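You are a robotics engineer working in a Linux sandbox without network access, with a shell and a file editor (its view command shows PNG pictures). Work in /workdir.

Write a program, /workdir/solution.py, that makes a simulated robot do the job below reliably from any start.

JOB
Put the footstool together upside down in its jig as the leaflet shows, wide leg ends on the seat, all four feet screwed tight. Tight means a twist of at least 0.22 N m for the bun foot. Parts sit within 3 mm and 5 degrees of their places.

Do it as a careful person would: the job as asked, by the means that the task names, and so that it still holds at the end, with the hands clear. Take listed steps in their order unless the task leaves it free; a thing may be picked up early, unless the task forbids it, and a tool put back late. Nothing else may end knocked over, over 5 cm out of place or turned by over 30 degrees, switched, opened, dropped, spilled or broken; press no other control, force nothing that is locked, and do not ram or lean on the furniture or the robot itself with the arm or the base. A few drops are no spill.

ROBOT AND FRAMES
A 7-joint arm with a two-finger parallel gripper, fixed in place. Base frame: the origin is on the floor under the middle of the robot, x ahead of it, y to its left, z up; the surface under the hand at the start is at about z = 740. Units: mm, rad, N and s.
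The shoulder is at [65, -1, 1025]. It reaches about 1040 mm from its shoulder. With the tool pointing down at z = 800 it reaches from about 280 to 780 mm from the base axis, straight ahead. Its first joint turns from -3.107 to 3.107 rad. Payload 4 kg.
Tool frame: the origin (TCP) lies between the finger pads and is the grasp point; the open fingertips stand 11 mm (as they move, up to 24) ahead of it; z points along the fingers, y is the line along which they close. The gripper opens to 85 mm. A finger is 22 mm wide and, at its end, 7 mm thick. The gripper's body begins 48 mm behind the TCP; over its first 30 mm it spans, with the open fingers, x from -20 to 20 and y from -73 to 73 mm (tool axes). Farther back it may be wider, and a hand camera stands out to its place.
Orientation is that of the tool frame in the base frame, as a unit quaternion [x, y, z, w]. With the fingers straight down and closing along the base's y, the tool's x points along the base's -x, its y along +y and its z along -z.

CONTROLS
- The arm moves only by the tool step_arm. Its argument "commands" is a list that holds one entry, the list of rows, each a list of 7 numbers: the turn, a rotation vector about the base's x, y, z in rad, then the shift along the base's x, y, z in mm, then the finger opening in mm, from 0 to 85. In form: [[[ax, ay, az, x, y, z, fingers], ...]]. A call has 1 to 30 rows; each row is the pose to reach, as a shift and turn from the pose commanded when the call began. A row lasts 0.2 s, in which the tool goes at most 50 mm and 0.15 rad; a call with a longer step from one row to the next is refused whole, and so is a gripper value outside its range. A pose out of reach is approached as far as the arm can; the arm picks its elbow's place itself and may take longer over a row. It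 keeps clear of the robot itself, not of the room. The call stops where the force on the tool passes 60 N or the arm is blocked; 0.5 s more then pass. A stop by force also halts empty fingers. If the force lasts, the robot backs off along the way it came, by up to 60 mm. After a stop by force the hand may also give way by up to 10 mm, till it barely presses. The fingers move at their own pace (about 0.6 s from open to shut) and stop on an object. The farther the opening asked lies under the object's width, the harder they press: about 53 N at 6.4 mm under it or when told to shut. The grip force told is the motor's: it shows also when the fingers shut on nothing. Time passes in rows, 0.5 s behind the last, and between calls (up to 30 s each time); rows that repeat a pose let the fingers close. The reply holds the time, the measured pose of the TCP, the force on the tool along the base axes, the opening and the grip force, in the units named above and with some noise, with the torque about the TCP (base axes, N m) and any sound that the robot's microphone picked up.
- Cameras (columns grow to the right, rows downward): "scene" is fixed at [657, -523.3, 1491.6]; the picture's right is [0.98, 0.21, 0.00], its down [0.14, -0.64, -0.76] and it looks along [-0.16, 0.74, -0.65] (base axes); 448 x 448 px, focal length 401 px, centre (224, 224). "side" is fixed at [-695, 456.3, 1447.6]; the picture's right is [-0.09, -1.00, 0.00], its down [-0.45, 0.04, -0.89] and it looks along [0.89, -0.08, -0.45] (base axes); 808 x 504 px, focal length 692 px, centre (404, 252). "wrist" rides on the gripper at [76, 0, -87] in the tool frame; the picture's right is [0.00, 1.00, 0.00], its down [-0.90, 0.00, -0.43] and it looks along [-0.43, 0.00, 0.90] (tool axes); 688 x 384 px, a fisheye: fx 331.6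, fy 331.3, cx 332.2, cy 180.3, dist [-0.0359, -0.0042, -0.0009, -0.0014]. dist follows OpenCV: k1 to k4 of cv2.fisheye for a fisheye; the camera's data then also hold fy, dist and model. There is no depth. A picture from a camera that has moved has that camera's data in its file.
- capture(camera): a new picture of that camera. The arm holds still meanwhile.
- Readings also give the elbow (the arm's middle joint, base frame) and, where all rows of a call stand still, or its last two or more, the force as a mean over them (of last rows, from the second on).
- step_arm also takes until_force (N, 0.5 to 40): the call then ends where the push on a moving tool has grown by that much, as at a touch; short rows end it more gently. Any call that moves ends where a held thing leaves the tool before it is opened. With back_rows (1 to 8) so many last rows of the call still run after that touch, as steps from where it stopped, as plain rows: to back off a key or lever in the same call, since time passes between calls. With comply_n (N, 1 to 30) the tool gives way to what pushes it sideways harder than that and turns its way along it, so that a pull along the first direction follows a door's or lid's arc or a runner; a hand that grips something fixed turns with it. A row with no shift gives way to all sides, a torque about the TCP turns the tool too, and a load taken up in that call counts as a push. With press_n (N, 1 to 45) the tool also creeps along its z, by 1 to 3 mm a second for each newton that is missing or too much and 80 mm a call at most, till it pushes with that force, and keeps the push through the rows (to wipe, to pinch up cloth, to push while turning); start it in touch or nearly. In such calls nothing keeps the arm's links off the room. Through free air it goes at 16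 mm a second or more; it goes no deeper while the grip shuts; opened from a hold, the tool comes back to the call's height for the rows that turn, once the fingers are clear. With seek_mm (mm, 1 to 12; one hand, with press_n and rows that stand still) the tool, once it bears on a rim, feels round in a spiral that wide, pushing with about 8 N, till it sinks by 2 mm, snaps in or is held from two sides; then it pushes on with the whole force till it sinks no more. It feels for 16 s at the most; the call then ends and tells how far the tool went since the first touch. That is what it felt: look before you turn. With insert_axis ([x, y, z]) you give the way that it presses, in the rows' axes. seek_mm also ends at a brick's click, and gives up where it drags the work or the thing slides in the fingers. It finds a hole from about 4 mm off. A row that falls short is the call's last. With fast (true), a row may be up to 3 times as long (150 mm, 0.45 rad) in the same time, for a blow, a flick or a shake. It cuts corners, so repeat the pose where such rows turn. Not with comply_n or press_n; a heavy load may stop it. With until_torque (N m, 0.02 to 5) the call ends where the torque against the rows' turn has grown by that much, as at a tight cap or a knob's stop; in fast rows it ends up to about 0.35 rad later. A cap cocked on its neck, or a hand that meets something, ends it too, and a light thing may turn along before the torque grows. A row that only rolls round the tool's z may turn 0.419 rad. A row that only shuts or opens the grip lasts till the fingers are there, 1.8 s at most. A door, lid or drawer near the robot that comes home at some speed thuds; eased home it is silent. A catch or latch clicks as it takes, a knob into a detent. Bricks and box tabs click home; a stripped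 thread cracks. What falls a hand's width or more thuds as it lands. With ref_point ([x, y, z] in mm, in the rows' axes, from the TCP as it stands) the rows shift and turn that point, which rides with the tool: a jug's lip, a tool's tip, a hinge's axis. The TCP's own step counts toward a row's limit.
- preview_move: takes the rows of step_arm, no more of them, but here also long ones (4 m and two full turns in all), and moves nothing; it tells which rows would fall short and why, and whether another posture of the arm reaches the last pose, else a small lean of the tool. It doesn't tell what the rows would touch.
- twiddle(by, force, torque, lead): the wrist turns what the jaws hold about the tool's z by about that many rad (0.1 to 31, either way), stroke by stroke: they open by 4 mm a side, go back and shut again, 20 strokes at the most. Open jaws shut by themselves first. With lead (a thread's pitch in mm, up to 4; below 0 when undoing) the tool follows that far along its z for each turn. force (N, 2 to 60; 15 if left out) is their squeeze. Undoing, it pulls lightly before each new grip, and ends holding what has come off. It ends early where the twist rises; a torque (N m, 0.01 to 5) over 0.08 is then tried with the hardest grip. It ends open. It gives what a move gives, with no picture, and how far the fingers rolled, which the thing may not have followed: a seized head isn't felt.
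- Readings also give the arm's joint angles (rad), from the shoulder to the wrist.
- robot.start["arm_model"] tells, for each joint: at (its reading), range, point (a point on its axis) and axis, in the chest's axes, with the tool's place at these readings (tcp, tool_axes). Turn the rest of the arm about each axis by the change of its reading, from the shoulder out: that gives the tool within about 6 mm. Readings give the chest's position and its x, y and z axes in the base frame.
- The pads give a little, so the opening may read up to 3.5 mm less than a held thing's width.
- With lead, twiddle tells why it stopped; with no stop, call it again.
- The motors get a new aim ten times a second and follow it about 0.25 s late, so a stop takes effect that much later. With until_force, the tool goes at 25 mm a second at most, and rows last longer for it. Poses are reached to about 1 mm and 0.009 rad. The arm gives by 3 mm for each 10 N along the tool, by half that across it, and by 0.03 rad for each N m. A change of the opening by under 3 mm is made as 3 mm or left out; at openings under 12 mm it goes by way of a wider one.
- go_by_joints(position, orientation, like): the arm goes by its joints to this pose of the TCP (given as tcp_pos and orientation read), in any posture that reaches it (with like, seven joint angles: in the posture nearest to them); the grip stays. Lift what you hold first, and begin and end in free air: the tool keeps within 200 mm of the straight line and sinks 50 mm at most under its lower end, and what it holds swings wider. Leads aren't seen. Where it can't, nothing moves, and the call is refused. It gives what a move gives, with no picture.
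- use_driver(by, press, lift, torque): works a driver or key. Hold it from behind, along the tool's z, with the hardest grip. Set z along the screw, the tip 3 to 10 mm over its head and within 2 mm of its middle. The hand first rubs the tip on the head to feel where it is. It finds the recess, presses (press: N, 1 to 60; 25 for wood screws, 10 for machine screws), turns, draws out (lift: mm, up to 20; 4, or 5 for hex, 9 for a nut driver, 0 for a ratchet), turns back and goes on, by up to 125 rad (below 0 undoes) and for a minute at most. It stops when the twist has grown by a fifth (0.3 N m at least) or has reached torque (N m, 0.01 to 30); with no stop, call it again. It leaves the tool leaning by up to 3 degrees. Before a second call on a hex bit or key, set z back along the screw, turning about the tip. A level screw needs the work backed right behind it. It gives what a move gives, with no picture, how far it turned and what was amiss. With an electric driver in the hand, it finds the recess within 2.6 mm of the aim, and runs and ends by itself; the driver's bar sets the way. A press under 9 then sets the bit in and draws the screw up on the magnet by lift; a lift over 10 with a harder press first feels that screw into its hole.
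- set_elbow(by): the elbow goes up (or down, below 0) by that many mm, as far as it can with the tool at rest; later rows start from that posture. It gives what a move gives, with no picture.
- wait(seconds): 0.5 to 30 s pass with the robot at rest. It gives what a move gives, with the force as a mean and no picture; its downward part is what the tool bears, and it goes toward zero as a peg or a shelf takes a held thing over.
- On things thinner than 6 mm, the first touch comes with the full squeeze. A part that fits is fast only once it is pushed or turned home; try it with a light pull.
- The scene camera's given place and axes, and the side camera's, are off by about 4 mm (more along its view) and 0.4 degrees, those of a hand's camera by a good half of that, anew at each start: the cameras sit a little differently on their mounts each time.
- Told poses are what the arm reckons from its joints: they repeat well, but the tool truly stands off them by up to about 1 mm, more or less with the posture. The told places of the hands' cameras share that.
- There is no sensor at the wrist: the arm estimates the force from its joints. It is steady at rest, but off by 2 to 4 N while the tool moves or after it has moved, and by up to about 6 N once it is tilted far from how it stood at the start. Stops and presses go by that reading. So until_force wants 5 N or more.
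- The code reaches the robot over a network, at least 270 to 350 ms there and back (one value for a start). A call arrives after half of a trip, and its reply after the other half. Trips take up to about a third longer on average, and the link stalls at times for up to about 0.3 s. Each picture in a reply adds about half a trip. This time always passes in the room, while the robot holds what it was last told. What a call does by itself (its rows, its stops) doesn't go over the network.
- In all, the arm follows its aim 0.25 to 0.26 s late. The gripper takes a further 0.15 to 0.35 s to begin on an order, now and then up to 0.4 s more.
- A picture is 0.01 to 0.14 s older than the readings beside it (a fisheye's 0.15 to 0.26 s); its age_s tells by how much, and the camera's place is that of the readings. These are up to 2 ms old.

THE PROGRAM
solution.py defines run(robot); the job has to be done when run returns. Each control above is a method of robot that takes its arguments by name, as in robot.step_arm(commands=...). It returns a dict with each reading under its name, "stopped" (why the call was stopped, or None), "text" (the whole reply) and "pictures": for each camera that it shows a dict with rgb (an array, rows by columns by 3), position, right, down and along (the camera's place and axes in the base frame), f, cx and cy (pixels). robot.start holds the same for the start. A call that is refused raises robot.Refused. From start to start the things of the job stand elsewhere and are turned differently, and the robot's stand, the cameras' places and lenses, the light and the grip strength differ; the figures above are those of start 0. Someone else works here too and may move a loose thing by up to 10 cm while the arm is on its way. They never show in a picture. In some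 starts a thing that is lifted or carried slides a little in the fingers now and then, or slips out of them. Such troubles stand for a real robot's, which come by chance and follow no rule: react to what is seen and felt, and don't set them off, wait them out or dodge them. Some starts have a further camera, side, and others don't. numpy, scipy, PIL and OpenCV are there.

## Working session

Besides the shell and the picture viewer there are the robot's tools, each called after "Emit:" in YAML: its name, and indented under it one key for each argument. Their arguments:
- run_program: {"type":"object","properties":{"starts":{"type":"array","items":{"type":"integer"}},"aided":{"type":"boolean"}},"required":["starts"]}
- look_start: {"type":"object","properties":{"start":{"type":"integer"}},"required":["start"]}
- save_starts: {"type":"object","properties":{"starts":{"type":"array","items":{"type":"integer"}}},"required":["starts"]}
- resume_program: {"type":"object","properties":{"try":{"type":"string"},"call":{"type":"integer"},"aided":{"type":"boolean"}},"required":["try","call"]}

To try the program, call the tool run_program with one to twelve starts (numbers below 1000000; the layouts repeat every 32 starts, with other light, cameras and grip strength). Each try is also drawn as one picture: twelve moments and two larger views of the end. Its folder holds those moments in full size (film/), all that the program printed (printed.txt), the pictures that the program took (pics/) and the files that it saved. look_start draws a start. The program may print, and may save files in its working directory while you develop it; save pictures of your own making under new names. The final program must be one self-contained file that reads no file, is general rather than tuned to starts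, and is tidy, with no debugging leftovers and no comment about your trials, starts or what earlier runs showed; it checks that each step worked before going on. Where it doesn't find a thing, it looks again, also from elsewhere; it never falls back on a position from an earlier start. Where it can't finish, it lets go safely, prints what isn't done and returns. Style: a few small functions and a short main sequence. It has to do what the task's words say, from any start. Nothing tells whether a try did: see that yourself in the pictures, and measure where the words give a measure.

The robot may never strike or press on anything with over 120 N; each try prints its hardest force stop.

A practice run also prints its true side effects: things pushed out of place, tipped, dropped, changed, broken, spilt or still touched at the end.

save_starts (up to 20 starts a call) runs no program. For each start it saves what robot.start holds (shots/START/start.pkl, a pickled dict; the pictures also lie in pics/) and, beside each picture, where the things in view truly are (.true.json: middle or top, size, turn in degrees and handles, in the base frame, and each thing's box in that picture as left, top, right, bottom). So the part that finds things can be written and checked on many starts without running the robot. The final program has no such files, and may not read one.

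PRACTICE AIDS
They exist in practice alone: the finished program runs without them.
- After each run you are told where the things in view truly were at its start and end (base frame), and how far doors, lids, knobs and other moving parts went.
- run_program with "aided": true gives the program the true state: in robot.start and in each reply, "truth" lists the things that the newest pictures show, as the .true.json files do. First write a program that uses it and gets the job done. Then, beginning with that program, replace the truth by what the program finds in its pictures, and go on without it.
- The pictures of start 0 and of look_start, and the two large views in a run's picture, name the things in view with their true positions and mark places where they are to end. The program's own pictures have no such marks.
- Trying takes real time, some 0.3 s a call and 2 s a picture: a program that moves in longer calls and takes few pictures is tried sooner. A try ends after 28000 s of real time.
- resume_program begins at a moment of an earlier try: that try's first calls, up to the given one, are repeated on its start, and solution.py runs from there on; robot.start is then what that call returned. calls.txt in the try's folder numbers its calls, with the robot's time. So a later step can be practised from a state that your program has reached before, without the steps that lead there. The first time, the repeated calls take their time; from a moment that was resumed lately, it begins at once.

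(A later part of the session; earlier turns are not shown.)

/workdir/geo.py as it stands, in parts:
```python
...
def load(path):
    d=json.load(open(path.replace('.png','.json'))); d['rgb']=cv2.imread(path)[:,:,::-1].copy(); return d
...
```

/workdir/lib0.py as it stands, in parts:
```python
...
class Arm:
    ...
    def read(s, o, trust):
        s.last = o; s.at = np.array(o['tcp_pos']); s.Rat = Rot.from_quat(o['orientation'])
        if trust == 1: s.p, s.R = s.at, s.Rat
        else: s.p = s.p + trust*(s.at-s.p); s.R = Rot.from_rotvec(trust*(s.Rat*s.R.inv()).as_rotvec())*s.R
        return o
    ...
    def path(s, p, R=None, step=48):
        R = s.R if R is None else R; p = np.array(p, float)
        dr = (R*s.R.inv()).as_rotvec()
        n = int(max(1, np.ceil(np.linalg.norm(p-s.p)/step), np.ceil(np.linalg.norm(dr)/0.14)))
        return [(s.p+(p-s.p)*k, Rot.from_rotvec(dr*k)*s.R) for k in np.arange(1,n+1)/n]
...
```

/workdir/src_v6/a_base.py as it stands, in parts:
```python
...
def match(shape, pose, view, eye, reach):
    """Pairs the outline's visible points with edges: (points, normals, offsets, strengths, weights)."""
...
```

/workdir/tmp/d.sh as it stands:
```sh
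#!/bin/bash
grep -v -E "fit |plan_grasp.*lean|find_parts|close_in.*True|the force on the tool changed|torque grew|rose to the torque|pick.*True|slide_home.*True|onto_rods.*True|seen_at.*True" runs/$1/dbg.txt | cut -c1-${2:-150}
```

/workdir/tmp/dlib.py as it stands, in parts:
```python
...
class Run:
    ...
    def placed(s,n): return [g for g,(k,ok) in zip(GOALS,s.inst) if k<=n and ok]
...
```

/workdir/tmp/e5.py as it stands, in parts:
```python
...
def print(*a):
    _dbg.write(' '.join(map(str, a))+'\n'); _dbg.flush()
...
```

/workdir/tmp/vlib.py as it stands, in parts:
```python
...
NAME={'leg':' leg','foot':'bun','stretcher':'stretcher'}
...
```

```bash
cd /workdir; cat tmp/fake.py; echo -----; cat tmp/dlib.py; echo ----; cat tmp/vlib.py; echo; cat tmp/t3.py
```

```text
"""Kinematic stand-in with a crude renderer, to exercise the program's logic."""
exec(open('tmp/vlib.py').read())
import geo, traceback
class Refused(Exception): pass
WOODC=np.array([110,77,63]); 
class Thing:
    def __init__(s,shape,pose,notch=False): s.shape,s.pose,s.notch,s.rod,s.turn=shape,pose,notch,False,0
def pieces(shape):
    if shape is STRETCHER: return [lattice([a,b],[-12.7,12.7],[-8,8]) for a,b in zip(span(-125.5,125.5,20),span(-125.5,125.5,20)[1:])]
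    z=np.unique(shape.skin[:,2].round(3)); r=[np.hypot(*shape.skin[abs(shape.skin[:,2]-h)<.01,:2].T).max() for h in z]
    R=[level(np.arange(32)*np.pi/16)*a+h*UP for a,h in zip(r,z)]
    return [np.vstack(p) for p in zip(R,R[1:])]
PIECES={s:pieces(s) for s in (LEG,FOOT,STRETCHER)}
class Fake:
    Refused=Refused
    def __init__(s,n,slip=0.0,seed=0):
        s.rng=np.random.default_rng(seed+n); s.slip=slip; s.t=0; s.n=0; s.warn=[]
        st=pickle.load(open(f'shots/{n}/start.pkl','rb')); s.start=st; s.lens={k:v for k,v in st['pictures']['wrist'].items() if k!='rgb'}
        s.pose=frame(st['tcp_pos'],Rotation.from_quat(st['orientation']).as_rotvec()); s.w=85.; s.held=None; s.j7=st['joint angles'][6]
        c,yaw=trueseat(n); s.seat=frame([*c,808],yaw*UP); s.things=[]
        for t in truth0(n):
            sh=LEG if ' leg' in t['name'] else FOOT if 'bun' in t['name'] else STRETCHER if 'stretcher' in t['name'] else None
            if sh is None: continue
            p=np.array(t['centre']); P=frame(p,np.radians(t['yaw'])*UP)
            if sh is LEG and t['tilt']: P=frame(p,(np.radians(t['yaw'])+np.pi*(level(np.radians(t['yaw']))@p<0))*UP)@frame(turn=(0,1.63,0))
            if sh is FOOT and t['tilt']:
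                x,y,_=within(s.seat,p); d=np.argmax([x-150,-210-x,y-440,-440-y]); P=frame(p,(yaw+[0,np.pi,np.pi/2,-np.pi/2][d])*UP)@frame(turn=(0,np.radians(t['tilt']),0))
            s.things.append(Thing(sh,P,sh is STRETCHER and t['tilt']==0))
        u,v=np.meshgrid(np.arange(688.),np.arange(384.)); s.rays=geo.ray({**s.lens,'right':[1,0,0],'down':[0,1,0],'along':[0,0,1]},np.dstack([u,v]))
        s.mount=frame(s.rng.normal(0,1,3),s.rng.normal(0,.002,3))
        s.rods=carry(s.seat,fourfold(lattice([78],[78],[140])))
    def reply(s,stopped=None):
        s.t+=0.85; s.n+=1
        return {'tcp_pos':(s.pose[:3,3]+s.rng.normal(0,.1,3)).tolist(),'orientation':Rotation.from_matrix(s.pose[:3,:3]).as_quat().tolist(),'gripper_width':s.w,'stopped':stopped,'joint angles':[0]*6+[s.j7],'time_s':s.t,'text':''}
    def capture(s,camera):
        s.t+=.6; s.n+=1
        if camera!='wrist': return {'pictures':{camera:s.start['pictures'][camera]}}
        told=s.pose@CAMERA; eye=told@s.mount
        pic={**s.lens,'position':told[:3,3].tolist(),'right':told[:3,0].tolist(),'down':told[:3,1].tolist(),'along':told[:3,2].tolist()}
        E=np.linalg.inv(s.seat)@eye; d=s.rays@E[:3,:3].T; im=np.zeros((384,688,3),'u1'); im[:]=(90,100,135)
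        def at(z): return E[:2,3]+d[...,:2]*((z-E[2,3])/np.minimum(d[...,2:],-1e-3))
        p=at(-56); im[(abs(p[...,0]+30)<180)&(abs(p[...,1])<440)]=(150,123,91)
        V=View.__new__(View); V.lens=pic; V.eye=eye
        def fill(pts,col):
            if (within(eye,pts)[:,2]<1).any(): return
            cv2.fillConvexPoly(im,cv2.convexHull((V.project(pts)*16).round().astype('i4')),tuple(map(int,col)),cv2.LINE_8,4)
        def seat():
            for z in (-56,-40,-25,-12,0):
                o=np.linalg.norm(np.maximum(abs(at(z))-86,0),axis=-1); im[o<30]=(70,95,70)
            im[o<20]=(60,60,60)
        C=level(np.arange(24)*np.pi/12); done=False
        for t in sorted(s.things,key=lambda t:(t.pose[2,3]>815 and (t is s.held or abs(within(s.seat,t.pose[:3,3])[:2]).max()<120),t.pose[2,3]-.05*np.linalg.norm(t.pose[:3,3]-eye[:3,3]))):
            if not done and t.pose[2,3]>815 and (t is s.held or abs(within(s.seat,t.pose[:3,3])[:2]).max()<120): seat(); done=True
            e=within(t.pose,eye[:3,3]); col=WOODC*{LEG:.8,FOOT:1.1,STRETCHER:1.4}[t.shape]
            for pc in PIECES[t.shape]: fill(carry(t.pose,pc),col)
            if t.shape is STRETCHER:
                if t.notch==(e[2]>0): fill(carry(t.pose,lattice([-13,13],[-11,11],[8*np.sign(e[2])])),col*.55)
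                for x in (-110.3,110.3): fill(carry(t.pose,C*4.5+[x,0,8*np.sign(e[2])]),(15,15,15))
            else:
                h=t.shape.skin[:,2].max()
                if e[2]>h: fill(carry(t.pose,C*(4.4 if t.shape is LEG else 11)+(h+(t.shape is FOOT))*UP),(15,15,15) if t.shape is LEG else (105,102,96))
                if e[2]<-h: fill(carry(t.pose,C*4.4-h*UP),(15,15,15))
        if not done: seat()
        for b in box_points(hand_boxes(s.w)[:10]): fill(carry(s.pose,b),(25,25,25))
        pic['rgb']=np.clip(cv2.GaussianBlur(im,(0,0),.6)+s.rng.normal(0,1.5,im.shape),0,255).astype('u1'); s.last=pic
        return {'pictures':{'wrist':pic}}
    def rest_z(s,t,P):
        """lowest height that the part's middle may have here"""
        low=carry(P,t.shape.skin[:,:3]); holes=carry(P,lattice([-110.3,110.3] if t.shape is STRETCHER else [0],[0],[t.shape.skin[:,2].min()]))
        off=np.linalg.norm(holes[:,None,:2]-s.rods[:,:2],axis=2).min(1)
        if off.max()<14 and P[2,2]>.9 and low[:,2].min()>800:
            t.rod=off.max()<1.3 or t.rod and holes[:,2].min()<947
            return {LEG:863,STRETCHER:926,FOOT:953-min(t.turn*1.25/6.283,5)}[t.shape] if t.rod else 948+P[2,3]-holes[:,2].min()
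        t.rod=False
        return P[2,3]-(low[:,2]-surface(s.seat,low)).min()
    def watch(s):
        pts=[(n,p) for n,p in [('jig',carry(s.seat,JIG[JIG[:,2]<=0]))]+[(t.shape.name,carry(t.pose,t.shape.bulk)) for t in s.things if t is not s.held]]
        B=hand_boxes(s.w)
        for n,p in pts:
            if gap(s.pose,B,p)<.01 and not (n=='foot' and s.w<43): s.note('hand touches '+n)
        if headroom(s.pose,B,s.seat)<0: s.note('hand under surface')
        if s.held and not s.held.rod:
            for n,p in pts+[('rod',carry(s.seat,JIG[(JIG[:,2]>0)&(JIG[:,2]<138)]))]:
                if s.held.shape.contains(within(s.held.pose,p)).any(): s.note('held touches '+n)
    def note(s,w):
        if not s.warn or s.warn[-1][1]!=w: s.warn.append((s.n,w))
    def fingers(s,w):
        if s.held:
            if w>s.w+1: t,s.held=s.held,None; s.settle(t); s.w=w
            return
        for t in s.things:
            p=within(s.pose,carry(t.pose,t.shape.skin[:,:3])); p=p[(abs(p[:,0])<11)&(abs(p[:,1])<s.w/2+1)&(p[:,2]>-14)&(p[:,2]<22)]
            if len(p) and np.ptp(p[:,1])>w:
                if not t.rod: t.pose=frame(-s.pose[:3,1]*(p[:,1].max()+p[:,1].min())/2)@t.pose
                s.held,s.w,s.grip=t,np.ptp(p[:,1]),np.linalg.inv(s.pose)@t.pose; return
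        s.w=w
    def settle(s,t):
        P=t.pose.copy()
        if t.shape is STRETCHER:
            if P[2,2]<0: t.notch=not t.notch
            low=carry(P,[[-125,0,0],[125,0,0]]); low=low[np.argsort(low[:,2])]; d=unit((low[1]-low[0])*(1,1,0))
            P=frame((*(low[0]+125*d)[:2],P[2,3]),np.arctan2(d[1],d[0])*UP)
        elif P[2,2]>(.96 if t.shape is LEG else .7): P=frame(P[:3,3])
        elif t.shape is LEG: P=frame(P[:3,3],np.arctan2(P[1,2],P[0,2])*UP)@frame(turn=(0,1.63,0))
        P[2,3]=s.rest_z(t,P)
        if t.rod and t.shape is not STRETCHER: P[:2,3]=s.rods[np.linalg.norm(s.rods[:,:2]-P[:2,3],axis=1).argmin(),:2]
        t.pose=P
    def step_arm(s,commands,**kw):
        if 'seek_mm' in kw:
            t=s.held; k=np.linalg.norm(s.rods[:,:2]-t.pose[:2,3],axis=1).argmin(); d=np.r_[s.rods[k,:2]-t.pose[:2,3],953-t.pose[2,3]]; s.t+=10
            if np.linalg.norm(d[:2])<4.5: s.pose=frame(d)@s.pose; t.pose=s.pose@s.grip; t.rod=True
            return s.reply('sank')
        rows=np.array(commands[0]); P0=s.pose.copy(); prev=P0
        if not 1<=len(rows)<=30: raise Refused('rows')
        G=[]
        for r in rows:
            P=frame(turn=r[:3])@P0; P[:3,3]=P0[:3,3]+r[3:6]; d,a=apart(prev,P); tb=turn_between(prev,P)
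            if d>50 or a>(.419 if d<1 and abs(unit(tb)@prev[:3,2])>.999 else .15) or not 0<=r[6]<=85: raise Refused(f'step {d} {a} {r[6]}')
            G.append((P,r[6])); prev=P
        for P,w in G:
            d,a=apart(s.pose,P); s.t+=max(.2,d/25 if 'until_force' in kw else 0); A=s.pose
            if too_far(P,-5): s.note('out of reach'); return s.reply()
            if d<.01 and a<.001: s.fingers(w); s.watch(); continue
            if not s.held: s.w=w
            n=int(d/(.5 if 'until_force' in kw else 15))+1
            for k in range(1,n+1):
                Q=between(A,P,k/n); dr=wrap(roll(Q)-roll(s.pose))
                if s.held and s.held.rod and s.held.shape is FOOT and a>.2:
                    s.held.turn-=dr; s.held.pose[2,3]=953-min(s.held.turn*1.25/6.283,5)
                    if s.held.turn>25.2: s.held.turn=25.2; return s.reply('torque grew')
                elif s.held:
                    H=Q@s.grip
                    if H[2,3]<s.rest_z(s.held,H)-(1 if 'until_force' in kw else 6) and Q[2,3]<s.pose[2,3]-.01:
                        if 'until_force' not in kw: s.note('RAM')
                        return s.reply('force')
                    s.held.pose=H
                    if 'until_force' not in kw and not s.held.rod and s.rng.random()<s.slip:
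                        t,s.held=s.held,None; s.w=0; s.note('(slip)')
                        if t.shape is LEG: t.pose=frame(t.pose[:3,3],s.rng.uniform(0,6.3)*UP)@frame(turn=(0,1.6,0))
                        s.settle(t); return s.reply('the held thing left the tool')
                s.pose=Q; s.j7+=dr
                if abs(s.j7)>3.05: s.note('j7 limit')
                if k==n or k%8==0 or 'until_force' not in kw: s.watch()
        return s.reply()
    def go_by_joints(s,position,orientation,like):
        s.pose=frame(position,Rotation.from_quat(orientation).as_rotvec()); s.j7=float(roll(s.pose)); s.t+=7
        if s.held: s.held.pose=s.pose@s.grip
        return s.reply()
    def twiddle(s,by,force,torque,lead):
        s.fingers(0); t=s.held; s.held=None; s.w=61; s.t+=13
        if t: t.turn=min(t.turn+by,25.3); t.pose[2,3]=953-min(t.turn*1.25/6.283,5)
        return s.reply('the twist at the wrist rose to the torque asked for' if t and t.turn>25.2 else None)
def trace(name):
    f=globals()[name]
    def g(*a,**k):
        t=time.time(); r=f(*a,**k)
        if VERB: print(f'   [{R.n}] {name}',[x.name if isinstance(x,Shape) else (x.shape.name,x.pose[:3,3].round(),round(x.pose[2,2],2)) if isinstance(x,Part) else '' for x in a[1:2]],'->',r if isinstance(r,(bool,np.bool_)) or r is None else (f'lean {lean(r.tool):.2f} roll {roll(r.tool):.2f} pitch {pitch_of(r.held.grip):.2f} z {r.held.grip[2,3]:.0f} open {r.opening:.0f}' if isinstance(r,Grasp) else '.'),f'{time.time()-t:.1f}s',flush=True)
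        CNT[name,bool(name in('park','recover','withdraw') or r is not None and r is not False and r is not np.False_)]+=1
        return r
    globals()[name]=g
import collections
for n in ('pick','plan_grasp','close_in','park','onto_rods','slide_home','seen_at','screw','recover','withdraw'): trace(n)
if __name__=='__main__':
    VERB='v' in sys.argv; slip=.01 if 'slip' in sys.argv else 0
    for n in [int(a) for a in sys.argv[1:] if a.isdigit()]:
        R=Fake(n,slip); CNT=collections.Counter(); t0=time.time(); print('== layout',n,end=' ' if not VERB else '\n')
        if 'flip' in sys.argv:
            for t in R.things: t.notch=t.shape is STRETCHER and n%2==1
        if 'edge' in sys.argv:
            t=[t for t in R.things if t.shape is STRETCHER][n%2]; t.pose=raised(t.pose,4.7)@ON_EDGE
        try: run(R)
        except Exception: traceback.print_exc()
        if VERB:
            for t in R.things: print(t.shape.name,within(R.seat,t.pose[:3,3]).round(),(R.seat[:3,:3].T@t.pose[:3,2]).round(2))
        print('   sim',round(R.t),'calls',R.n,'real',round(time.time()-t0),'warn',R.warn,'fails',{k[0]:v for k,v in CNT.items() if not k[1]},'parks',CNT['park',True],'z',[round(t.pose[2,3]) for t in R.things],[t.notch for t in R.things if t.shape is STRETCHER],flush=True)
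-----
exec(open('tmp/vlib.py').read())
import re
RODS=lattice((ROD,-ROD),(-ROD,ROD))
GOALS=[(LEG,frame((*r,55))) for r in RODS]+[(STRETCHER,frame(118*UP,a*UP)) for a in (-np.pi/4,np.pi/4)]+[(FOOT,frame((*r,145))) for r in RODS]
class Run:
    def __init__(s,r):
        s.r=r; s.L=L=readlog(f'runs/{r}/log.pkl'); c,yaw=trueseat(int(r.split('start')[1])%32); g=frame([*c,808],yaw*UP)
        s.lines=open(f'runs/{r}/dbg.txt').read().split('\n'); n0=int([l for l in s.lines if 'find_seat' in l][0][1:].split()[0])
        V=[mk(L,i) for i in range(n0+1) if L[i][0]=='capture' and 'wrist' in L[i][2]['pictures']]
        s.seat,_,s.mount=fit(SEAT,g,V,(10,10,0,0,0,.1,3,3,4,.005,.005,.005))
        px=np.vstack([sample(v.rgb,v.project(carry(s.seat,lattice(span(-60,60,10),span(-60,60,10),[0])))[None])[0] for v in V])+1
        s.white=np.median(px/px.mean(1,keepdims=True),0)
        s.inst=[(int(l[1:].split()[0]),'True' in l) for l in s.lines if '] install ' in l]
        s.finds=[int(l[1:].split()[0]) for l in s.lines if '] find_parts' in l]
    def placed(s,n): return [g for g,(k,ok) in zip(GOALS,s.inst) if k<=n and ok]
    def view(s,n):
        v=mk(s.L,n,s.mount,s.white)
        for sh,g in s.placed(n): v.hide(carry(s.seat@g,sh.bulk))
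        return v
    def truth(s,n):
        out=[]
        for t in s.L[n][2].get('truth',[]):
            sh=LEG if ' leg' in t['name'] else FOOT if 'bun' in t['name'] else STRETCHER if 'stretcher' in t['name'] else None
            if sh and not any(sh is a and np.linalg.norm((s.seat@g)[:3,3]-t['centre'])<8 for a,g in s.placed(n)): out.append((sh,np.array(t['centre']),t['tilt'],t['yaw']))
        return out
    def centre(s,v):
        tool=v.tool; d=tool[:3,:3]@[-np.sin(.3),0,np.cos(.3)]; e=v.eye[:3,3]; return e+d*(752-e[2])/d[2]
----
import sys; sys.path.insert(0,'.')
from geo import readlog, trueseat, save, truth0
exec(''.join(open(f'src/{n}.py').read() for n in ('a_base','b_find','c_move','d_bench')))
np.set_printoptions(precision=2,suppress=True,linewidth=200)
import time, pickle
NAME={'leg':' leg','foot':'bun','stretcher':'stretcher'}
def draw(view,items,z=2):
    im=cv2.resize((255*(view.lens['rgb']/255)**.7).astype('u1'),None,fx=z,fy=z,interpolation=cv2.INTER_CUBIC)
    im[cv2.resize(view.hidden,None,fx=z,fy=z)>.5,1]+=25
    for it in items:
        shape,pose=it[:2]
        pts,_,tones=outline(shape,pose,view)
        for p in view.project(carry(pose,pts)):
            x,y=((p+.5)*z-.5).round().astype(int)
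            if 0<=y<im.shape[0] and 0<=x<im.shape[1]: im[y,x]=(0,255,255)
        if len(it)>2: cv2.putText(im,f'{shape.name[0]}{it[2]:.2f}',tuple((view.project(pose[:3,3])*z+[12,0]).astype(int).tolist()),0,.45,(255,255,0),1)
    return im
def calib(L,s):
    c,yaw=trueseat(s); g=frame([*c,808],yaw*UP)
    I=[i for i,(n,k,o) in enumerate(L[:14]) if n=='capture' and 'wrist' in o['pictures']]
    V=[mk(L,i) for i in I]; V=[v for v in V if fit(SEAT,g,[v],[4,4,1,0,0,.02])[1]>.6]
    seat,q,m=fit(SEAT,g,V,[10,10,.7,0,0,.1,2,2,2,.005,.005,.005])
    px=np.vstack([sample(v.rgb,v.project(carry(seat,lattice(span(-60,60,10),span(-60,60,10),[0])))[None])[0] for v in V])
    w=np.median(px/px.mean(1,keepdims=True),0)
    return seat,m,w
def mk(L,i,mount=np.eye(4),white=1.):
    v=View(L[i][2]['pictures']['wrist'],mount,white)
    w=[o['gripper_width'] for _,_,o in L[:i] if 'gripper_width' in o][-1]
    v.tool=v.told@np.linalg.inv(CAMERA)
    for p in box_points(hand_boxes(w)[:10]): v.hide(carry(v.tool,p))
    return v
def sheet(ims,cols=2,out='tmp/a.png'):
    while len(ims)%cols: ims.append(ims[0]*0)
    save(out,np.vstack([np.hstack(ims[i:i+cols]) for i in range(0,len(ims),cols)]))
SH={'leg':LEG,'foot':FOOT,'stretcher':STRETCHER,'seat':SEAT}
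def load_run(r): return readlog(f'runs/{r}/log.pkl'), pickle.load(open(f'runs/{r}/ev.pkl','rb'))
def view_of(L,e,mount=None,seat=None,hide=True):
    v=View(L[e['n']][2]['pictures']['wrist'],e['mount'] if mount is None else mount,e['white']); v.tool=v.told@np.linalg.inv(CAMERA)
    for p in box_points(hand_boxes(e['width'])[:10]): v.hide(carry(v.tool,p))
    for n,g in e['placed'] if hide else []: v.hide(carry((e['seat'] if seat is None else seat)@g,SH[n].bulk))
    return v
def recal(L,E,z=808,sz=.02):
    g=E[0]['res'][0].copy(); g[2,3]=z
    V=[mk(L,i) for i in range(E[0]['n'],E[1]['n']+1) if L[i][0]=='capture']
    return fit(SEAT,g,V,(10,10,sz,0,0,.1,3,3,4,.005,.005,.005))+(V,)
def rv(P): return Rotation.from_matrix(P[:3,:3]).as_rotvec()

exec(open('tmp/vlib.py').read())
import re
r=sys.argv[1]; L=readlog(f'runs/{r}/log.pkl'); key=sys.argv[2]; lo,hi=int(sys.argv[3]),int(sys.argv[4])
for l in open(f'runs/{r}/dbg.txt'):
    m=re.match(r'\[(\d+) t\d+\] +fit (\w+) \[([^\]]*)\].* q([\d.]+) *(.*)',l)
    if not m or not lo<=int(m[1])<=hi: continue
    n=int(m[1]); p=np.array(m[3].split(),float); T=L[n][2].get('truth',[])
    if m[2]=='seat': c=[t for t in T if 'stool top' in t['name']]
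    elif m[2]==key: c=sorted([t for t in T if NAME[key] in t['name']],key=lambda t:np.linalg.norm(p-t['centre']))
    else: continue
    if c: print(n,m[2],p,'true',c[0]['centre'],'tilt',c[0].get('tilt'),'yaw',c[0].get('yaw'),'err',(p-c[0]['centre']).round(1),'q',m[4],m[5])
```

```bash
cd /workdir; tmp/d.sh 023_start170 190 | head -90
```

```text
[13 t28] find_seat  -> True (1.9s)
[33 t65] install leg -> True (4.3s)
[53 t104] install leg -> True (1.9s)
[62 t122]    stop: stopped in row 10: the held thing left the tool; the commanded pose is [375.1, 456.4, 1074.1] [0.6, -0.1, -1.7]
[62 t122]    NOTE heard thud
[62 t122] onto_rods UPSET the part slipped out
[66 t128] withdraw  -> None (0.0s)
[67 t130] recover  -> None (0.0s)
[71 t135] seen_at leg -> False (0.2s)
[86 t168] park  -> None (0.2s)
[99 t198] park  -> None (0.3s)
[116 t227] install leg -> True (9.6s)
[125 t242]    stop: stopped in row 5: the held thing left the tool; the commanded pose is  [233.3, 627.7, 1015.4] [-0.9, 1.0, -3.0]
[125 t242] onto_rods UPSET the part slipped out
[129 t249] withdraw  -> None (0.0s)
[130 t251] recover  -> None (0.0s)
[134 t256] seen_at leg -> False (0.2s)
[143 t278] close_in leg[276. 557. 774.] up-0.14 q0.91 -> False (0.1s)
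[150 t289] close_in leg[276. 558. 775.] up-0.14 q0.83 -> False (0.1s)
[159 t303]    stop: stopped in row 7: the held thing left the tool; the commanded pose is  [258.6, 591.3, 987.7] [-0.2, 2.7, -0.8]
[159 t303]    NOTE heard thud, thud
[159 t303] park UPSET the part slipped out
[163 t311] withdraw  -> None (0.0s)
[164 t313] recover  -> None (0.1s)
[168 t319] seen_at leg -> False (0.2s)
[182 t356] park  -> None (0.2s)
[191 t376]    NOTE out of reach, approached as far as the arm can row 27 (row 27: the arm would meet the robot's body; short by 0.0 mm and 0.052 rad)
[191 t376] park UPSET the arm fell short
[194 t384] withdraw  -> None (0.0s)
[194 t384] recover  -> None (0.0s)
[195 t390]    NOTE out of reach, approached as far as the arm can row 8 (row 8: the arm would meet the robot's body; short by 6.0 mm and 0.07 rad)
[195 t390] park UPSET the arm fell short
[198 t399] withdraw  -> None (0.0s)
[198 t399] recover  -> None (0.0s)
[199 t405]    NOTE out of reach, approached as far as the arm can row 8 (row 8: the arm would meet the robot's body; short by 6.0 mm and 0.07 rad)
[199 t405] park UPSET the arm fell short
[202 t414] withdraw  -> None (0.0s)
[202 t414] recover  -> None (0.0s)
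[203 t420]    NOTE out of reach, approached as far as the arm can row 8 (row 8: the arm would meet the robot's body; short by 6.0 mm and 0.07 rad)
[203 t420] park UPSET the arm fell short
[206 t428] withdraw  -> None (0.1s)
[206 t428] recover  -> None (0.1s)
[207 t434]    NOTE out of reach, approached as far as the arm can row 8 (row 8: the arm would meet the robot's body; short by 6.0 mm and 0.07 rad)
[207 t434] park UPSET the arm fell short
[210 t443] withdraw  -> None (0.1s)
[210 t443] recover  -> None (0.1s)
[211 t449]    NOTE out of reach, approached as far as the arm can row 8 (row 8: the arm would meet the robot's body; short by 6.0 mm and 0.07 rad)
[211 t449] park UPSET the arm fell short
[214 t457] withdraw  -> None (0.1s)
[214 t457] recover  -> None (0.1s)
[215 t463]    NOTE out of reach, approached as far as the arm can row 8 (row 8: the arm would meet the robot's body; short by 6.0 mm and 0.07 rad)
[215 t463] park UPSET the arm fell short
[218 t472] withdraw  -> None (0.1s)
[218 t472] recover  -> None (0.1s)
[219 t478]    NOTE out of reach, approached as far as the arm can row 8 (row 8: the arm would meet the robot's body; short by 6.0 mm and 0.07 rad)
[219 t478] park UPSET the arm fell short
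[222 t486] withdraw  -> None (0.0s)
[222 t486] recover  -> None (0.0s)
[223 t492]    NOTE out of reach, approached as far as the arm can row 8 (row 8: the arm would meet the robot's body; short by 6.0 mm and 0.07 rad)
[223 t492] park UPSET the arm fell short
[226 t501] withdraw  -> None (0.1s)
[226 t501] recover  -> None (0.1s)
[227 t507]    NOTE out of reach, approached as far as the arm can row 8 (row 8: the arm would meet the robot's body; short by 6.0 mm and 0.07 rad)
[227 t507] park UPSET the arm fell short
[230 t515] withdraw  -> None (0.0s)
[230 t515] recover  -> None (0.0s)
[231 t521]    NOTE out of reach, approached as far as the arm can row 8 (row 8: the arm would meet the robot's body; short by 6.0 mm and 0.07 rad)
[231 t521] park UPSET the arm fell short
[234 t530] withdraw  -> None (0.1s)
[234 t530] recover  -> None (0.1s)
[234 t530] install leg -> False (19.3s)
[235 t536]    NOTE out of reach, approached as far as the arm can row 8 (row 8: the arm would meet the robot's body; short by 6.0 mm and 0.07 rad)
[235 t536] park UPSET the arm fell short
[235 t536] end
```

```bash
cd /workdir; export OMP_NUM_THREADS=1; cat > tmp/t6.py <<'E'
import glob,pickle
for f in sorted(glob.glob('runs/*/log.pkl')):
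    try:
        o=pickle.load(open(f,'rb'))[2]
        import os
        print(f.split('/')[1],'truth' in o,os.path.getsize(f)>>20, os.path.exists(f.replace('log.pkl','dbg.txt')),end=' | ')
    except Exception as e: print(f,e)
E
python3 tmp/t6.py; echo; cat tmp/pics.py; grep -n -E "foot|onto_rods|slide_home" runs/023_start189/dbg.txt | grep -v find_parts | cut -c1-170 | head -60
```

```text
005_start1 True 22 False | 006_start0 True 13 False | 006_start13 True 13 False | 006_start20 True 13 False | 006_start30 True 13 False | 007_start1 True 20 True | 007_start10 True 20 True | 007_start22 True 28 True | 007_start24 True 35 True | 007_start26 True 28 True | 007_start9 True 36 True | 008_start9 True 3 True | 009_start9 True 9 True | 010_start9 True 16 True | 011_start0 False 117 True | 011_start1 False 85 True | 011_start2 False 67 True | 011_start23 False 86 True | 011_start6 False 90 True | 011_start9 False 70 True | 012_start11 True 166 True | 012_start15 True 152 True | 012_start17 True 153 True | 012_start3 True 141 True | 012_start5 True 144 True | 012_start8 True 163 True | 013_start36 False 58 True | 013_start42 False 61 True | 013_start45 False 84 True | 013_start47 False 58 True | 013_start52 False 69 True | 013_start56 False 58 True | 013_start61 False 96 True | 013_start62 False 69 True | 017_start64 False 80 True | 017_start65 False 15 True | 017_start66 False 67 True | 017_start70 False 77 True | 017_start71 False 70 True | 017_start76 False 70 True | 017_start78 False 69 True | 017_start80 False 69 True | 017_start82 False 92 True | 017_start87 False 68 True | 017_start89 False 74 True | 017_start91 False 70 True | 018_start101 False 63 True | 018_start104 False 72 True | 018_start105 False 78 True | 018_start107 False 83 True | 018_start113 False 70 True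 | 018_start115 False 69 True | 018_start117 False 70 True | 018_start118 False 73 True | 018_start122 False 67 True | 018_start124 False 67 True | 018_start65 False 65 True | 018_start99 False 70 True | 019_start101 False 100 True | 020_start129 True 231 True | 020_start133 True 168 True | 020_start136 True 306 True | 020_start139 True 204 True | 020_start143 True 252 True | 020_start145 True 303 True | 021_start139 False 94 True | 023_start170 True 57 True | 023_start175 True 97 True | 023_start189 True 69 True | 
exec(open('tmp/vlib.py').read())
import json,glob,os
from PIL import Image
def caps(r):
    calls=[l.split() for l in open(f'runs/{r}/calls.txt')]
    F=sorted(f for f in glob.glob(f'runs/{r}/pics/*.json') if not os.path.basename(f).startswith('000'))
    return dict(zip([int(c[0]) for c in calls if c[3]=='capture'],F))
def pic(f):
    j=json.load(open(f)); j['rgb']=np.array(Image.open(f[:-4]+'png').convert('RGB')); return j
if __name__=='__main__':
    C=caps(sys.argv[1]); ims=[]
    for n in map(int,sys.argv[2:]):
        im=pic(C[n])['rgb']; im=(255*(im/255)**.7).astype('u1')[110:330,200:460]; im=cv2.resize(im,None,fx=1.5,fy=1.5,interpolation=cv2.INTER_CUBIC); cv2.putText(im,str(n),(5,20),0,.7,(255,255,0),2); ims.append(im)
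    sheet(ims,4)
18:[30 t60] onto_rods [ 78. -78.  55.] -> True (0.4s)
19:[32 t68] slide_home [ 78. -78.  55.] -> True (0.0s)
34:[47 t90] onto_rods [-78. -78.  55.] -> True (0.4s)
35:[49 t98] slide_home [-78. -78.  55.] -> True (0.0s)
55:[70 t127] onto_rods [78. 78. 55.] -> True (0.6s)
56:[72 t136] slide_home [78. 78. 55.] -> True (0.0s)
71:[87 t156] onto_rods [-78.  78.  55.] -> True (0.3s)
72:[89 t164] slide_home [-78.  78.  55.] -> True (0.0s)
93:[112 t204] onto_rods [  0.   0. 118.] -> True (0.3s)
94:[114 t208] slide_home [  0.   0. 118.] -> True (0.0s)
109:[130 t231] onto_rods [  0.   0. 118.] -> True (0.4s)
110:[132 t235] slide_home [  0.   0. 118.] -> True (0.0s)
112:[132 t235] plan_grasp foot[ 698. -102.  766.] up1.00 q0.91 -> lean 0.15 roll 0.53 pitch 0.15 z 12 open 66 (0.0s)
114:[134 t239] plan_grasp foot[ 698. -100.  766.] up1.00 q0.91 -> lean 0.15 roll 0.26 pitch 0.15 z 12 open 66 (0.0s)
115:[136 t242]       fit foot [ 698.3 -101.5  765.4] moved [ 0.6 -1.  -0.6] [-0.    0.03 -0.  ] q0.90 
116:[138 t245]       fit foot [ 698.8 -100.8  766.4] moved [ 0.9 -0.2  0.4] [-0.01  0.02 -0.  ] q0.89 
117:[140 t248]       fit foot [ 699.3 -101.8  767.1] moved [ 0.9 -0.   1.3] [-0.01  0.02  0.  ] q0.86 [-0.2  0.   0. ]
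118:[140 t248] close_in foot[ 698. -100.  766.] up1.00 q0.91 -> True (0.2s)
119:[140 t248] pick foot[ 698. -102.  766.] up1.00 q0.91 -> True (1.6s)
120:[142 t253]       fit foot [668.6 305.  987.6] moved [1.3 0.  1.8] [-0.01  0.   -0.  ] q0.89 [0. 0. 0.]
122:[144 t254]       fit foot [668.5 302.9 974. ] moved [ 0.1  0.  -0.1] [ 0.01  0.   -0.  ] q0.94 [0.2 0.  0. ]
124:[147 t257]       fit foot [670.8 304.6 957.1] moved [1.3 0.  1.6] [-0.02  0.05  0.  ] q0.84 [0. 0. 0.]
125:[147 t257] onto_rods [ 78. -78. 145.] -> True (0.5s)
126:[148 t260] slide_home [ 78. -78. 145.] -> True (0.0s)
127:[148 t260] install foot -> True (2.1s)
131:[164 t347]       fit foot [669.2 304.2 949.3] moved [0.5 0.3 1.3] [ 0. -0. -0.] q0.80 
132:[164 t347] seen_at foot -> True (0.1s)
134:[164 t347] plan_grasp foot[774.  65. 766.] up1.00 q0.89 -> lean 0.00 roll 0.00 pitch 0.00 z 12 open 66 (0.0s)
136:[167 t352] plan_grasp foot[774.  66. 766.] up1.00 q0.88 -> lean 0.00 roll -0.00 pitch 0.00 z 12 open 66 (0.0s)
137:[169 t354]       fit foot [774.9  65.9 765.6] moved [ 0.7 -0.3 -0.4] [-0.01  0.02  0.  ] q0.95 
138:[171 t357]       fit foot [774.8  66.  766.1] moved [ 0.7 -0.2  0.1] [0.   0.02 0.  ] q0.90 
139:[173 t360]       fit foot [774.4  65.6 765.6] moved [-0.6 -0.  -0.8] [-0.01  0.02  0.  ] q0.87 [-0.1  0.   0. ]
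140:[173 t360] close_in foot[774.  66. 766.] up1.00 q0.88 -> True (0.2s)
141:[173 t360] pick foot[774.  65. 766.] up1.00 q0.89 -> True (1.4s)
142:[175 t364]       fit foot [559.7 193.3 982. ] moved [ 0.6 -0.  -3.7] [-0.01 -0.01 -0.  ] q0.87 [-0.  0.  0.]
144:[177 t365]       fit foot [559.  192.6 974.4] moved [0.5 0.  0.4] [ 0.01 -0.02  0.  ] q0.92 [0. 0. 0.]
146:[180 t368]       fit foot [558.4 192.8 952. ] moved [-0.4  0.  -0.6] [-0.    0.01 -0.  ] q0.87 [0. 0. 0.]
147:[180 t368] onto_rods [-78. -78. 145.] -> True (0.5s)
148:[181 t370] slide_home [-78. -78. 145.] -> True (0.0s)
149:[181 t370] install foot -> True (1.9s)
152:[198 t458]       fit foot [557.8 192.3 947.5] moved [ 0.5  0.7 -0.5] [0.01 0.01 0.  ] q0.77 
153:[198 t458] seen_at foot -> True (0.1s)
155:[198 t458] plan_grasp foot[838. -80. 754.] up1.00 q0.93 -> lean 0.30 roll -0.26 pitch 0.30 z 12 open 66 (0.0s)
157:[201 t462] plan_grasp foot[838. -80. 754.] up1.00 q0.87 -> lean 0.30 roll -0.26 pitch 0.30 z 12 open 66 (0.0s)
158:[203 t465]       fit foot [838.4 -79.8 752.4] moved [ 0.2 -0.1 -1.6] [0.01 0.04 0.  ] q0.93 
159:[205 t468]       fit foot [839.4 -80.4 754.5] moved [ 1.2 -0.6  0.5] [-0.01 -0.01  0.  ] q0.77 
160:[207 t470]       fit foot [838.1 -79.7 753.2] moved [ 0.  -0.  -0.7] [0.   0.04 0.  ] q0.79 [-0.2  0.   0. ]
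161:[207 t470] close_in foot[838. -80. 754.] up1.00 q0.87 -> True (0.2s)
162:[207 t470] pick foot[838. -80. 754.] up1.00 q0.93 -> True (1.3s)
163:[209 t477]       fit foot [557.8 412.3 988. ] moved [ 1.2 -0.   2. ] [-0.02 -0.01 -0.  ] q1.00 [-0.4  0.   0. ]
165:[211 t479]       fit foot [558.7 414.2 973.3] moved [ 0. -0.  0.] [-0.01  0.    0.  ] q0.97 [-0.4  0.   0. ]
167:[214 t482]       fit foot [559.  413.7 954.5] moved [ 0.5 -0.   0.6] [-0.    0.03 -0.  ] q0.97 [-0.3  0.   0. ]
168:[214 t482] onto_rods [ 78.  78. 145.] -> True (0.7s)
169:[215 t484] slide_home [ 78.  78. 145.] -> True (0.0s)
170:[215 t484] install foot -> True (2.0s)
174:[230 t571]       fit foot [559.2 413.6 949.1] moved [ 0.  -0.9  1.1] [-0.    0.02  0.  ] q0.82 
175:[230 t571] seen_at foot -> True (0.1s)
178:[232 t574] plan_grasp foot[926. 146. 766.] up1.00 q0.87 -> lean 0.60 roll 0.00 pitch 0.60 z 14 open 66 (0.0s)
180:[235 t581] plan_grasp foot[928. 145. 766.] up1.00 q0.95 -> lean 0.60 roll 0.00 pitch 0.60 z 14 open 66 (0.0s)
181:[237 t584]       fit foot [928.6 145.  765.4] moved [ 0.6 -0.2 -0.6] [0.   0.01 0.  ] q0.98 
```

```bash
cd /workdir; export OMP_NUM_THREADS=1; cat > tmp/t7.py <<'E'
"""collect the grip-check pictures of aided runs"""
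exec(open('tmp/dlib.py').read())
out=[]
for r in sys.argv[1:]:
    R=Run(r); seq=None; last=None
    for l in R.lines:
        m=re.match(r'\[(\d+) t\d+\] +fit (foot|leg|stretcher) \[([^\]]*)\] moved \[([^\]]*)\] \[([^\]]*)\] q([\d.]+) \[',l)
        if 'close_in' in l and 'True' in l and seq is not None and len(seq['shots'])>1:
            s=seq['shots'].pop(); seq=dict(seq,shots=[s],shape=s['shape']); out.append(seq)
        if not m or int(m[1])==last: continue
        n=last=int(m[1]); p=np.array(m[3].split(),float); o=R.L[n][2]
        T=sorted([t for t in o.get('truth',[]) if NAME[m[2]] in t['name']],key=lambda t:np.linalg.norm(p-t['centre']))
        w=[o['gripper_width'] for _,_,o in R.L[:n] if 'gripper_width' in o][-1]
        s=dict(n=n,shape=m[2],pic=o['pictures']['wrist'],w=w,p=p,true=T[0] if T and np.linalg.norm(p-T[0]['centre'])<12 else None,placed=[(a.name,g) for a,g in R.placed(n-1)],
               seat_true=[t for t in o.get('truth',[]) if 'stool top' in t['name']])
        if seq is None or seq['shape']!=m[2]: seq=dict(r=r,seat=R.seat,mount=R.mount,white=R.white,shape=m[2],shots=[]); out.append(seq)
        seq['shots'].append(s)
    print(r,len(out),flush=True)
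pickle.dump(out,open('tmp/grips.pkl','wb'))
E
python3 tmp/t7.py 012_start11 012_start15 012_start17 012_start3 012_start5 012_start8 020_start129 020_start133 020_start136 020_start139 020_start143 020_start145 023_start175 023_start189 2>&1 | tail -20; python3 - <<'E'
import pickle
S=pickle.load(open('/workdir/tmp/grips.pkl','rb'))
for s in S:
    if s['shape']=='foot': print(s['r'],[(x['n'],int(x['p'][2]),x['true'] is not None) for x in s['shots']])
E
```

```text
012_start11 20
012_start15 35
012_start17 65
012_start3 90
012_start5 116
012_start8 136
020_start129 160
020_start133 186
020_start136 216
020_start139 239
020_start143 260
020_start145 282
023_start175 293
023_start189 303
012_start11 [(400, 766, True)]
012_start11 [(424, 766, True), (426, 975, True), (431, 953, True)]
012_start11 [(442, 766, True)]
012_start11 [(472, 772, True)]
012_start11 [(500, 769, True)]
012_start11 [(512, 771, True)]
012_start11 [(523, 766, True), (525, 976, True), (530, 953, True)]
012_start15 [(492, 764, True)]
012_start3 [(288, 765, True)]
012_start3 [(310, 765, True), (312, 975, True), (314, 973, True), (319, 952, True)]
012_start3 [(330, 765, True)]
012_start3 [(359, 768, True), (361, 974, True), (366, 952, True)]
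012_start3 [(378, 755, True)]
012_start3 [(405, 764, True)]
012_start3 [(423, 768, True)]
012_start3 [(436, 766, True), (438, 977, True), (443, 954, True)]
012_start3 [(456, 769, True)]
012_start3 [(480, 766, True), (482, 976, True), (486, 953, True)]
012_start5 [(312, 767, True)]
012_start5 [(330, 767, True), (332, 976, True), (335, 955, True)]
012_start5 [(348, 766, True)]
012_start5 [(366, 765, True), (368, 975, True), (371, 951, True)]
012_start5 [(382, 765, True)]
012_start5 [(415, 823, True)]
012_start5 [(428, 771, True)]
012_start5 [(440, 765, True), (442, 977, True), (446, 954, True)]
012_start5 [(459, 766, True)]
012_start5 [(494, 766, True), (496, 975, True), (499, 953, True)]
012_start8 [(413, 764, True)]
012_start8 [(433, 764, True), (435, 976, True), (438, 951, True)]
012_start8 [(449, 765, True)]
012_start8 [(473, 765, True), (475, 974, True), (480, 961, True), (484, 973, True), (489, 953, True)]
012_start8 [(500, 766, True)]
012_start8 [(524, 764, True)]
020_start129 [(480, 766, True)]
020_start129 [(502, 766, True), (504, 990, True), (506, 973, True), (511, 953, True)]
020_start129 [(520, 766, True)]
020_start129 [(563, 765, True), (565, 985, True), (567, 973, True), (572, 952, True)]
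020_start129 [(583, 765, True)]
020_start129 [(607, 764, True)]
020_start129 [(624, 769, True)]
020_start129 [(636, 765, True), (638, 986, True), (640, 973, True), (645, 954, True)]
020_start129 [(662, 750, True)]
020_start129 [(688, 749, True)]
020_start129 [(699, 761, True)]
020_start129 [(711, 771, True)]
020_start129 [(723, 766, True), (725, 986, True), (727, 974, True), (730, 953, True)]
020_start133 [(351, 766, True)]
020_start133 [(377, 760, True)]
020_start133 [(388, 762, True)]
020_start133 [(400, 769, True)]
020_start133 [(412, 766, True), (414, 987, True), (416, 974, True), (419, 956, True)]
020_start133 [(428, 765, True)]
020_start133 [(456, 764, True), (458, 985, True), (460, 974, True), (463, 951, True)]
020_start133 [(476, 762, True)]
020_start133 [(505, 759, True), (507, 985, True), (509, 974, True), (512, 953, True)]
020_start133 [(524, 765, True)]
020_start133 [(564, 765, True), (566, 986, True), (568, 974, True), (572, 952, True)]
020_start136 [(810, 764, True)]
020_start136 [(834, 765, True), (836, 985, True), (838, 973, True), (843, 952, True)]
020_start136 [(852, 765, True)]
020_start136 [(874, 766, True), (876, 986, True), (878, 974, True), (881, 953, True)]
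020_start136 [(892, 767, True)]
020_start136 [(918, 765, True), (920, 986, True), (922, 974, True), (927, 953, True)]
020_start136 [(936, 765, True)]
020_start136 [(958, 822, True), (960, 985, True), (962, 974, True), (965, 952, True)]
020_start139 [(480, 766, True)]
020_start139 [(504, 766, True), (506, 985, True), (508, 974, True), (513, 952, True)]
020_start139 [(522, 766, True)]
020_start139 [(544, 766, True), (546, 985, True), (548, 974, True), (551, 953, True)]
020_start139 [(562, 766, True)]
020_start139 [(590, 766, True), (592, 987, True), (594, 973, True), (599, 954, True)]
020_start139 [(611, 765, True)]
020_start139 [(637, 766, True), (639, 990, True), (641, 974, True), (646, 953, True)]
020_start143 [(497, 767, True)]
020_start143 [(520, 767, True), (522, 985, True), (524, 974, True), (527, 955, True)]
020_start143 [(536, 768, True)]
020_start143 [(558, 765, True), (560, 986, True), (562, 974, True), (565, 952, True)]
020_start143 [(576, 765, True)]
020_start145 [(692, 766, True)]
020_start145 [(716, 756, True), (718, 986, True), (720, 974, True), (725, 953, True)]
020_start145 [(734, 766, True)]
020_start145 [(756, 766, True), (758, 985, True), (760, 973, True), (764, 951, True)]
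020_start145 [(773, 766, True)]
020_start145 [(797, 759, True), (799, 986, True), (801, 974, True), (805, 955, True)]
020_start145 [(816, 768, True)]
023_start175 [(267, 766, True), (269, 987, True), (271, 975, True), (276, 956, True)]
023_start175 [(301, 767, True), (303, 984, True), (305, 973, True), (308, 953, True)]
023_start175 [(336, 766, True), (338, 986, True), (340, 974, True), (343, 955, True)]
023_start175 [(367, 766, True), (369, 985, True), (371, 974, True), (374, 953, True)]
023_start189 [(140, 767, True), (142, 987, True), (144, 974, True), (147, 957, True)]
023_start189 [(173, 765, True), (175, 982, True), (177, 974, True), (180, 952, True)]
023_start189 [(207, 753, True), (209, 988, True), (211, 973, True), (214, 954, True)]
023_start189 [(241, 766, True), (243, 986, True), (245, 973, True), (248, 953, True)]
```

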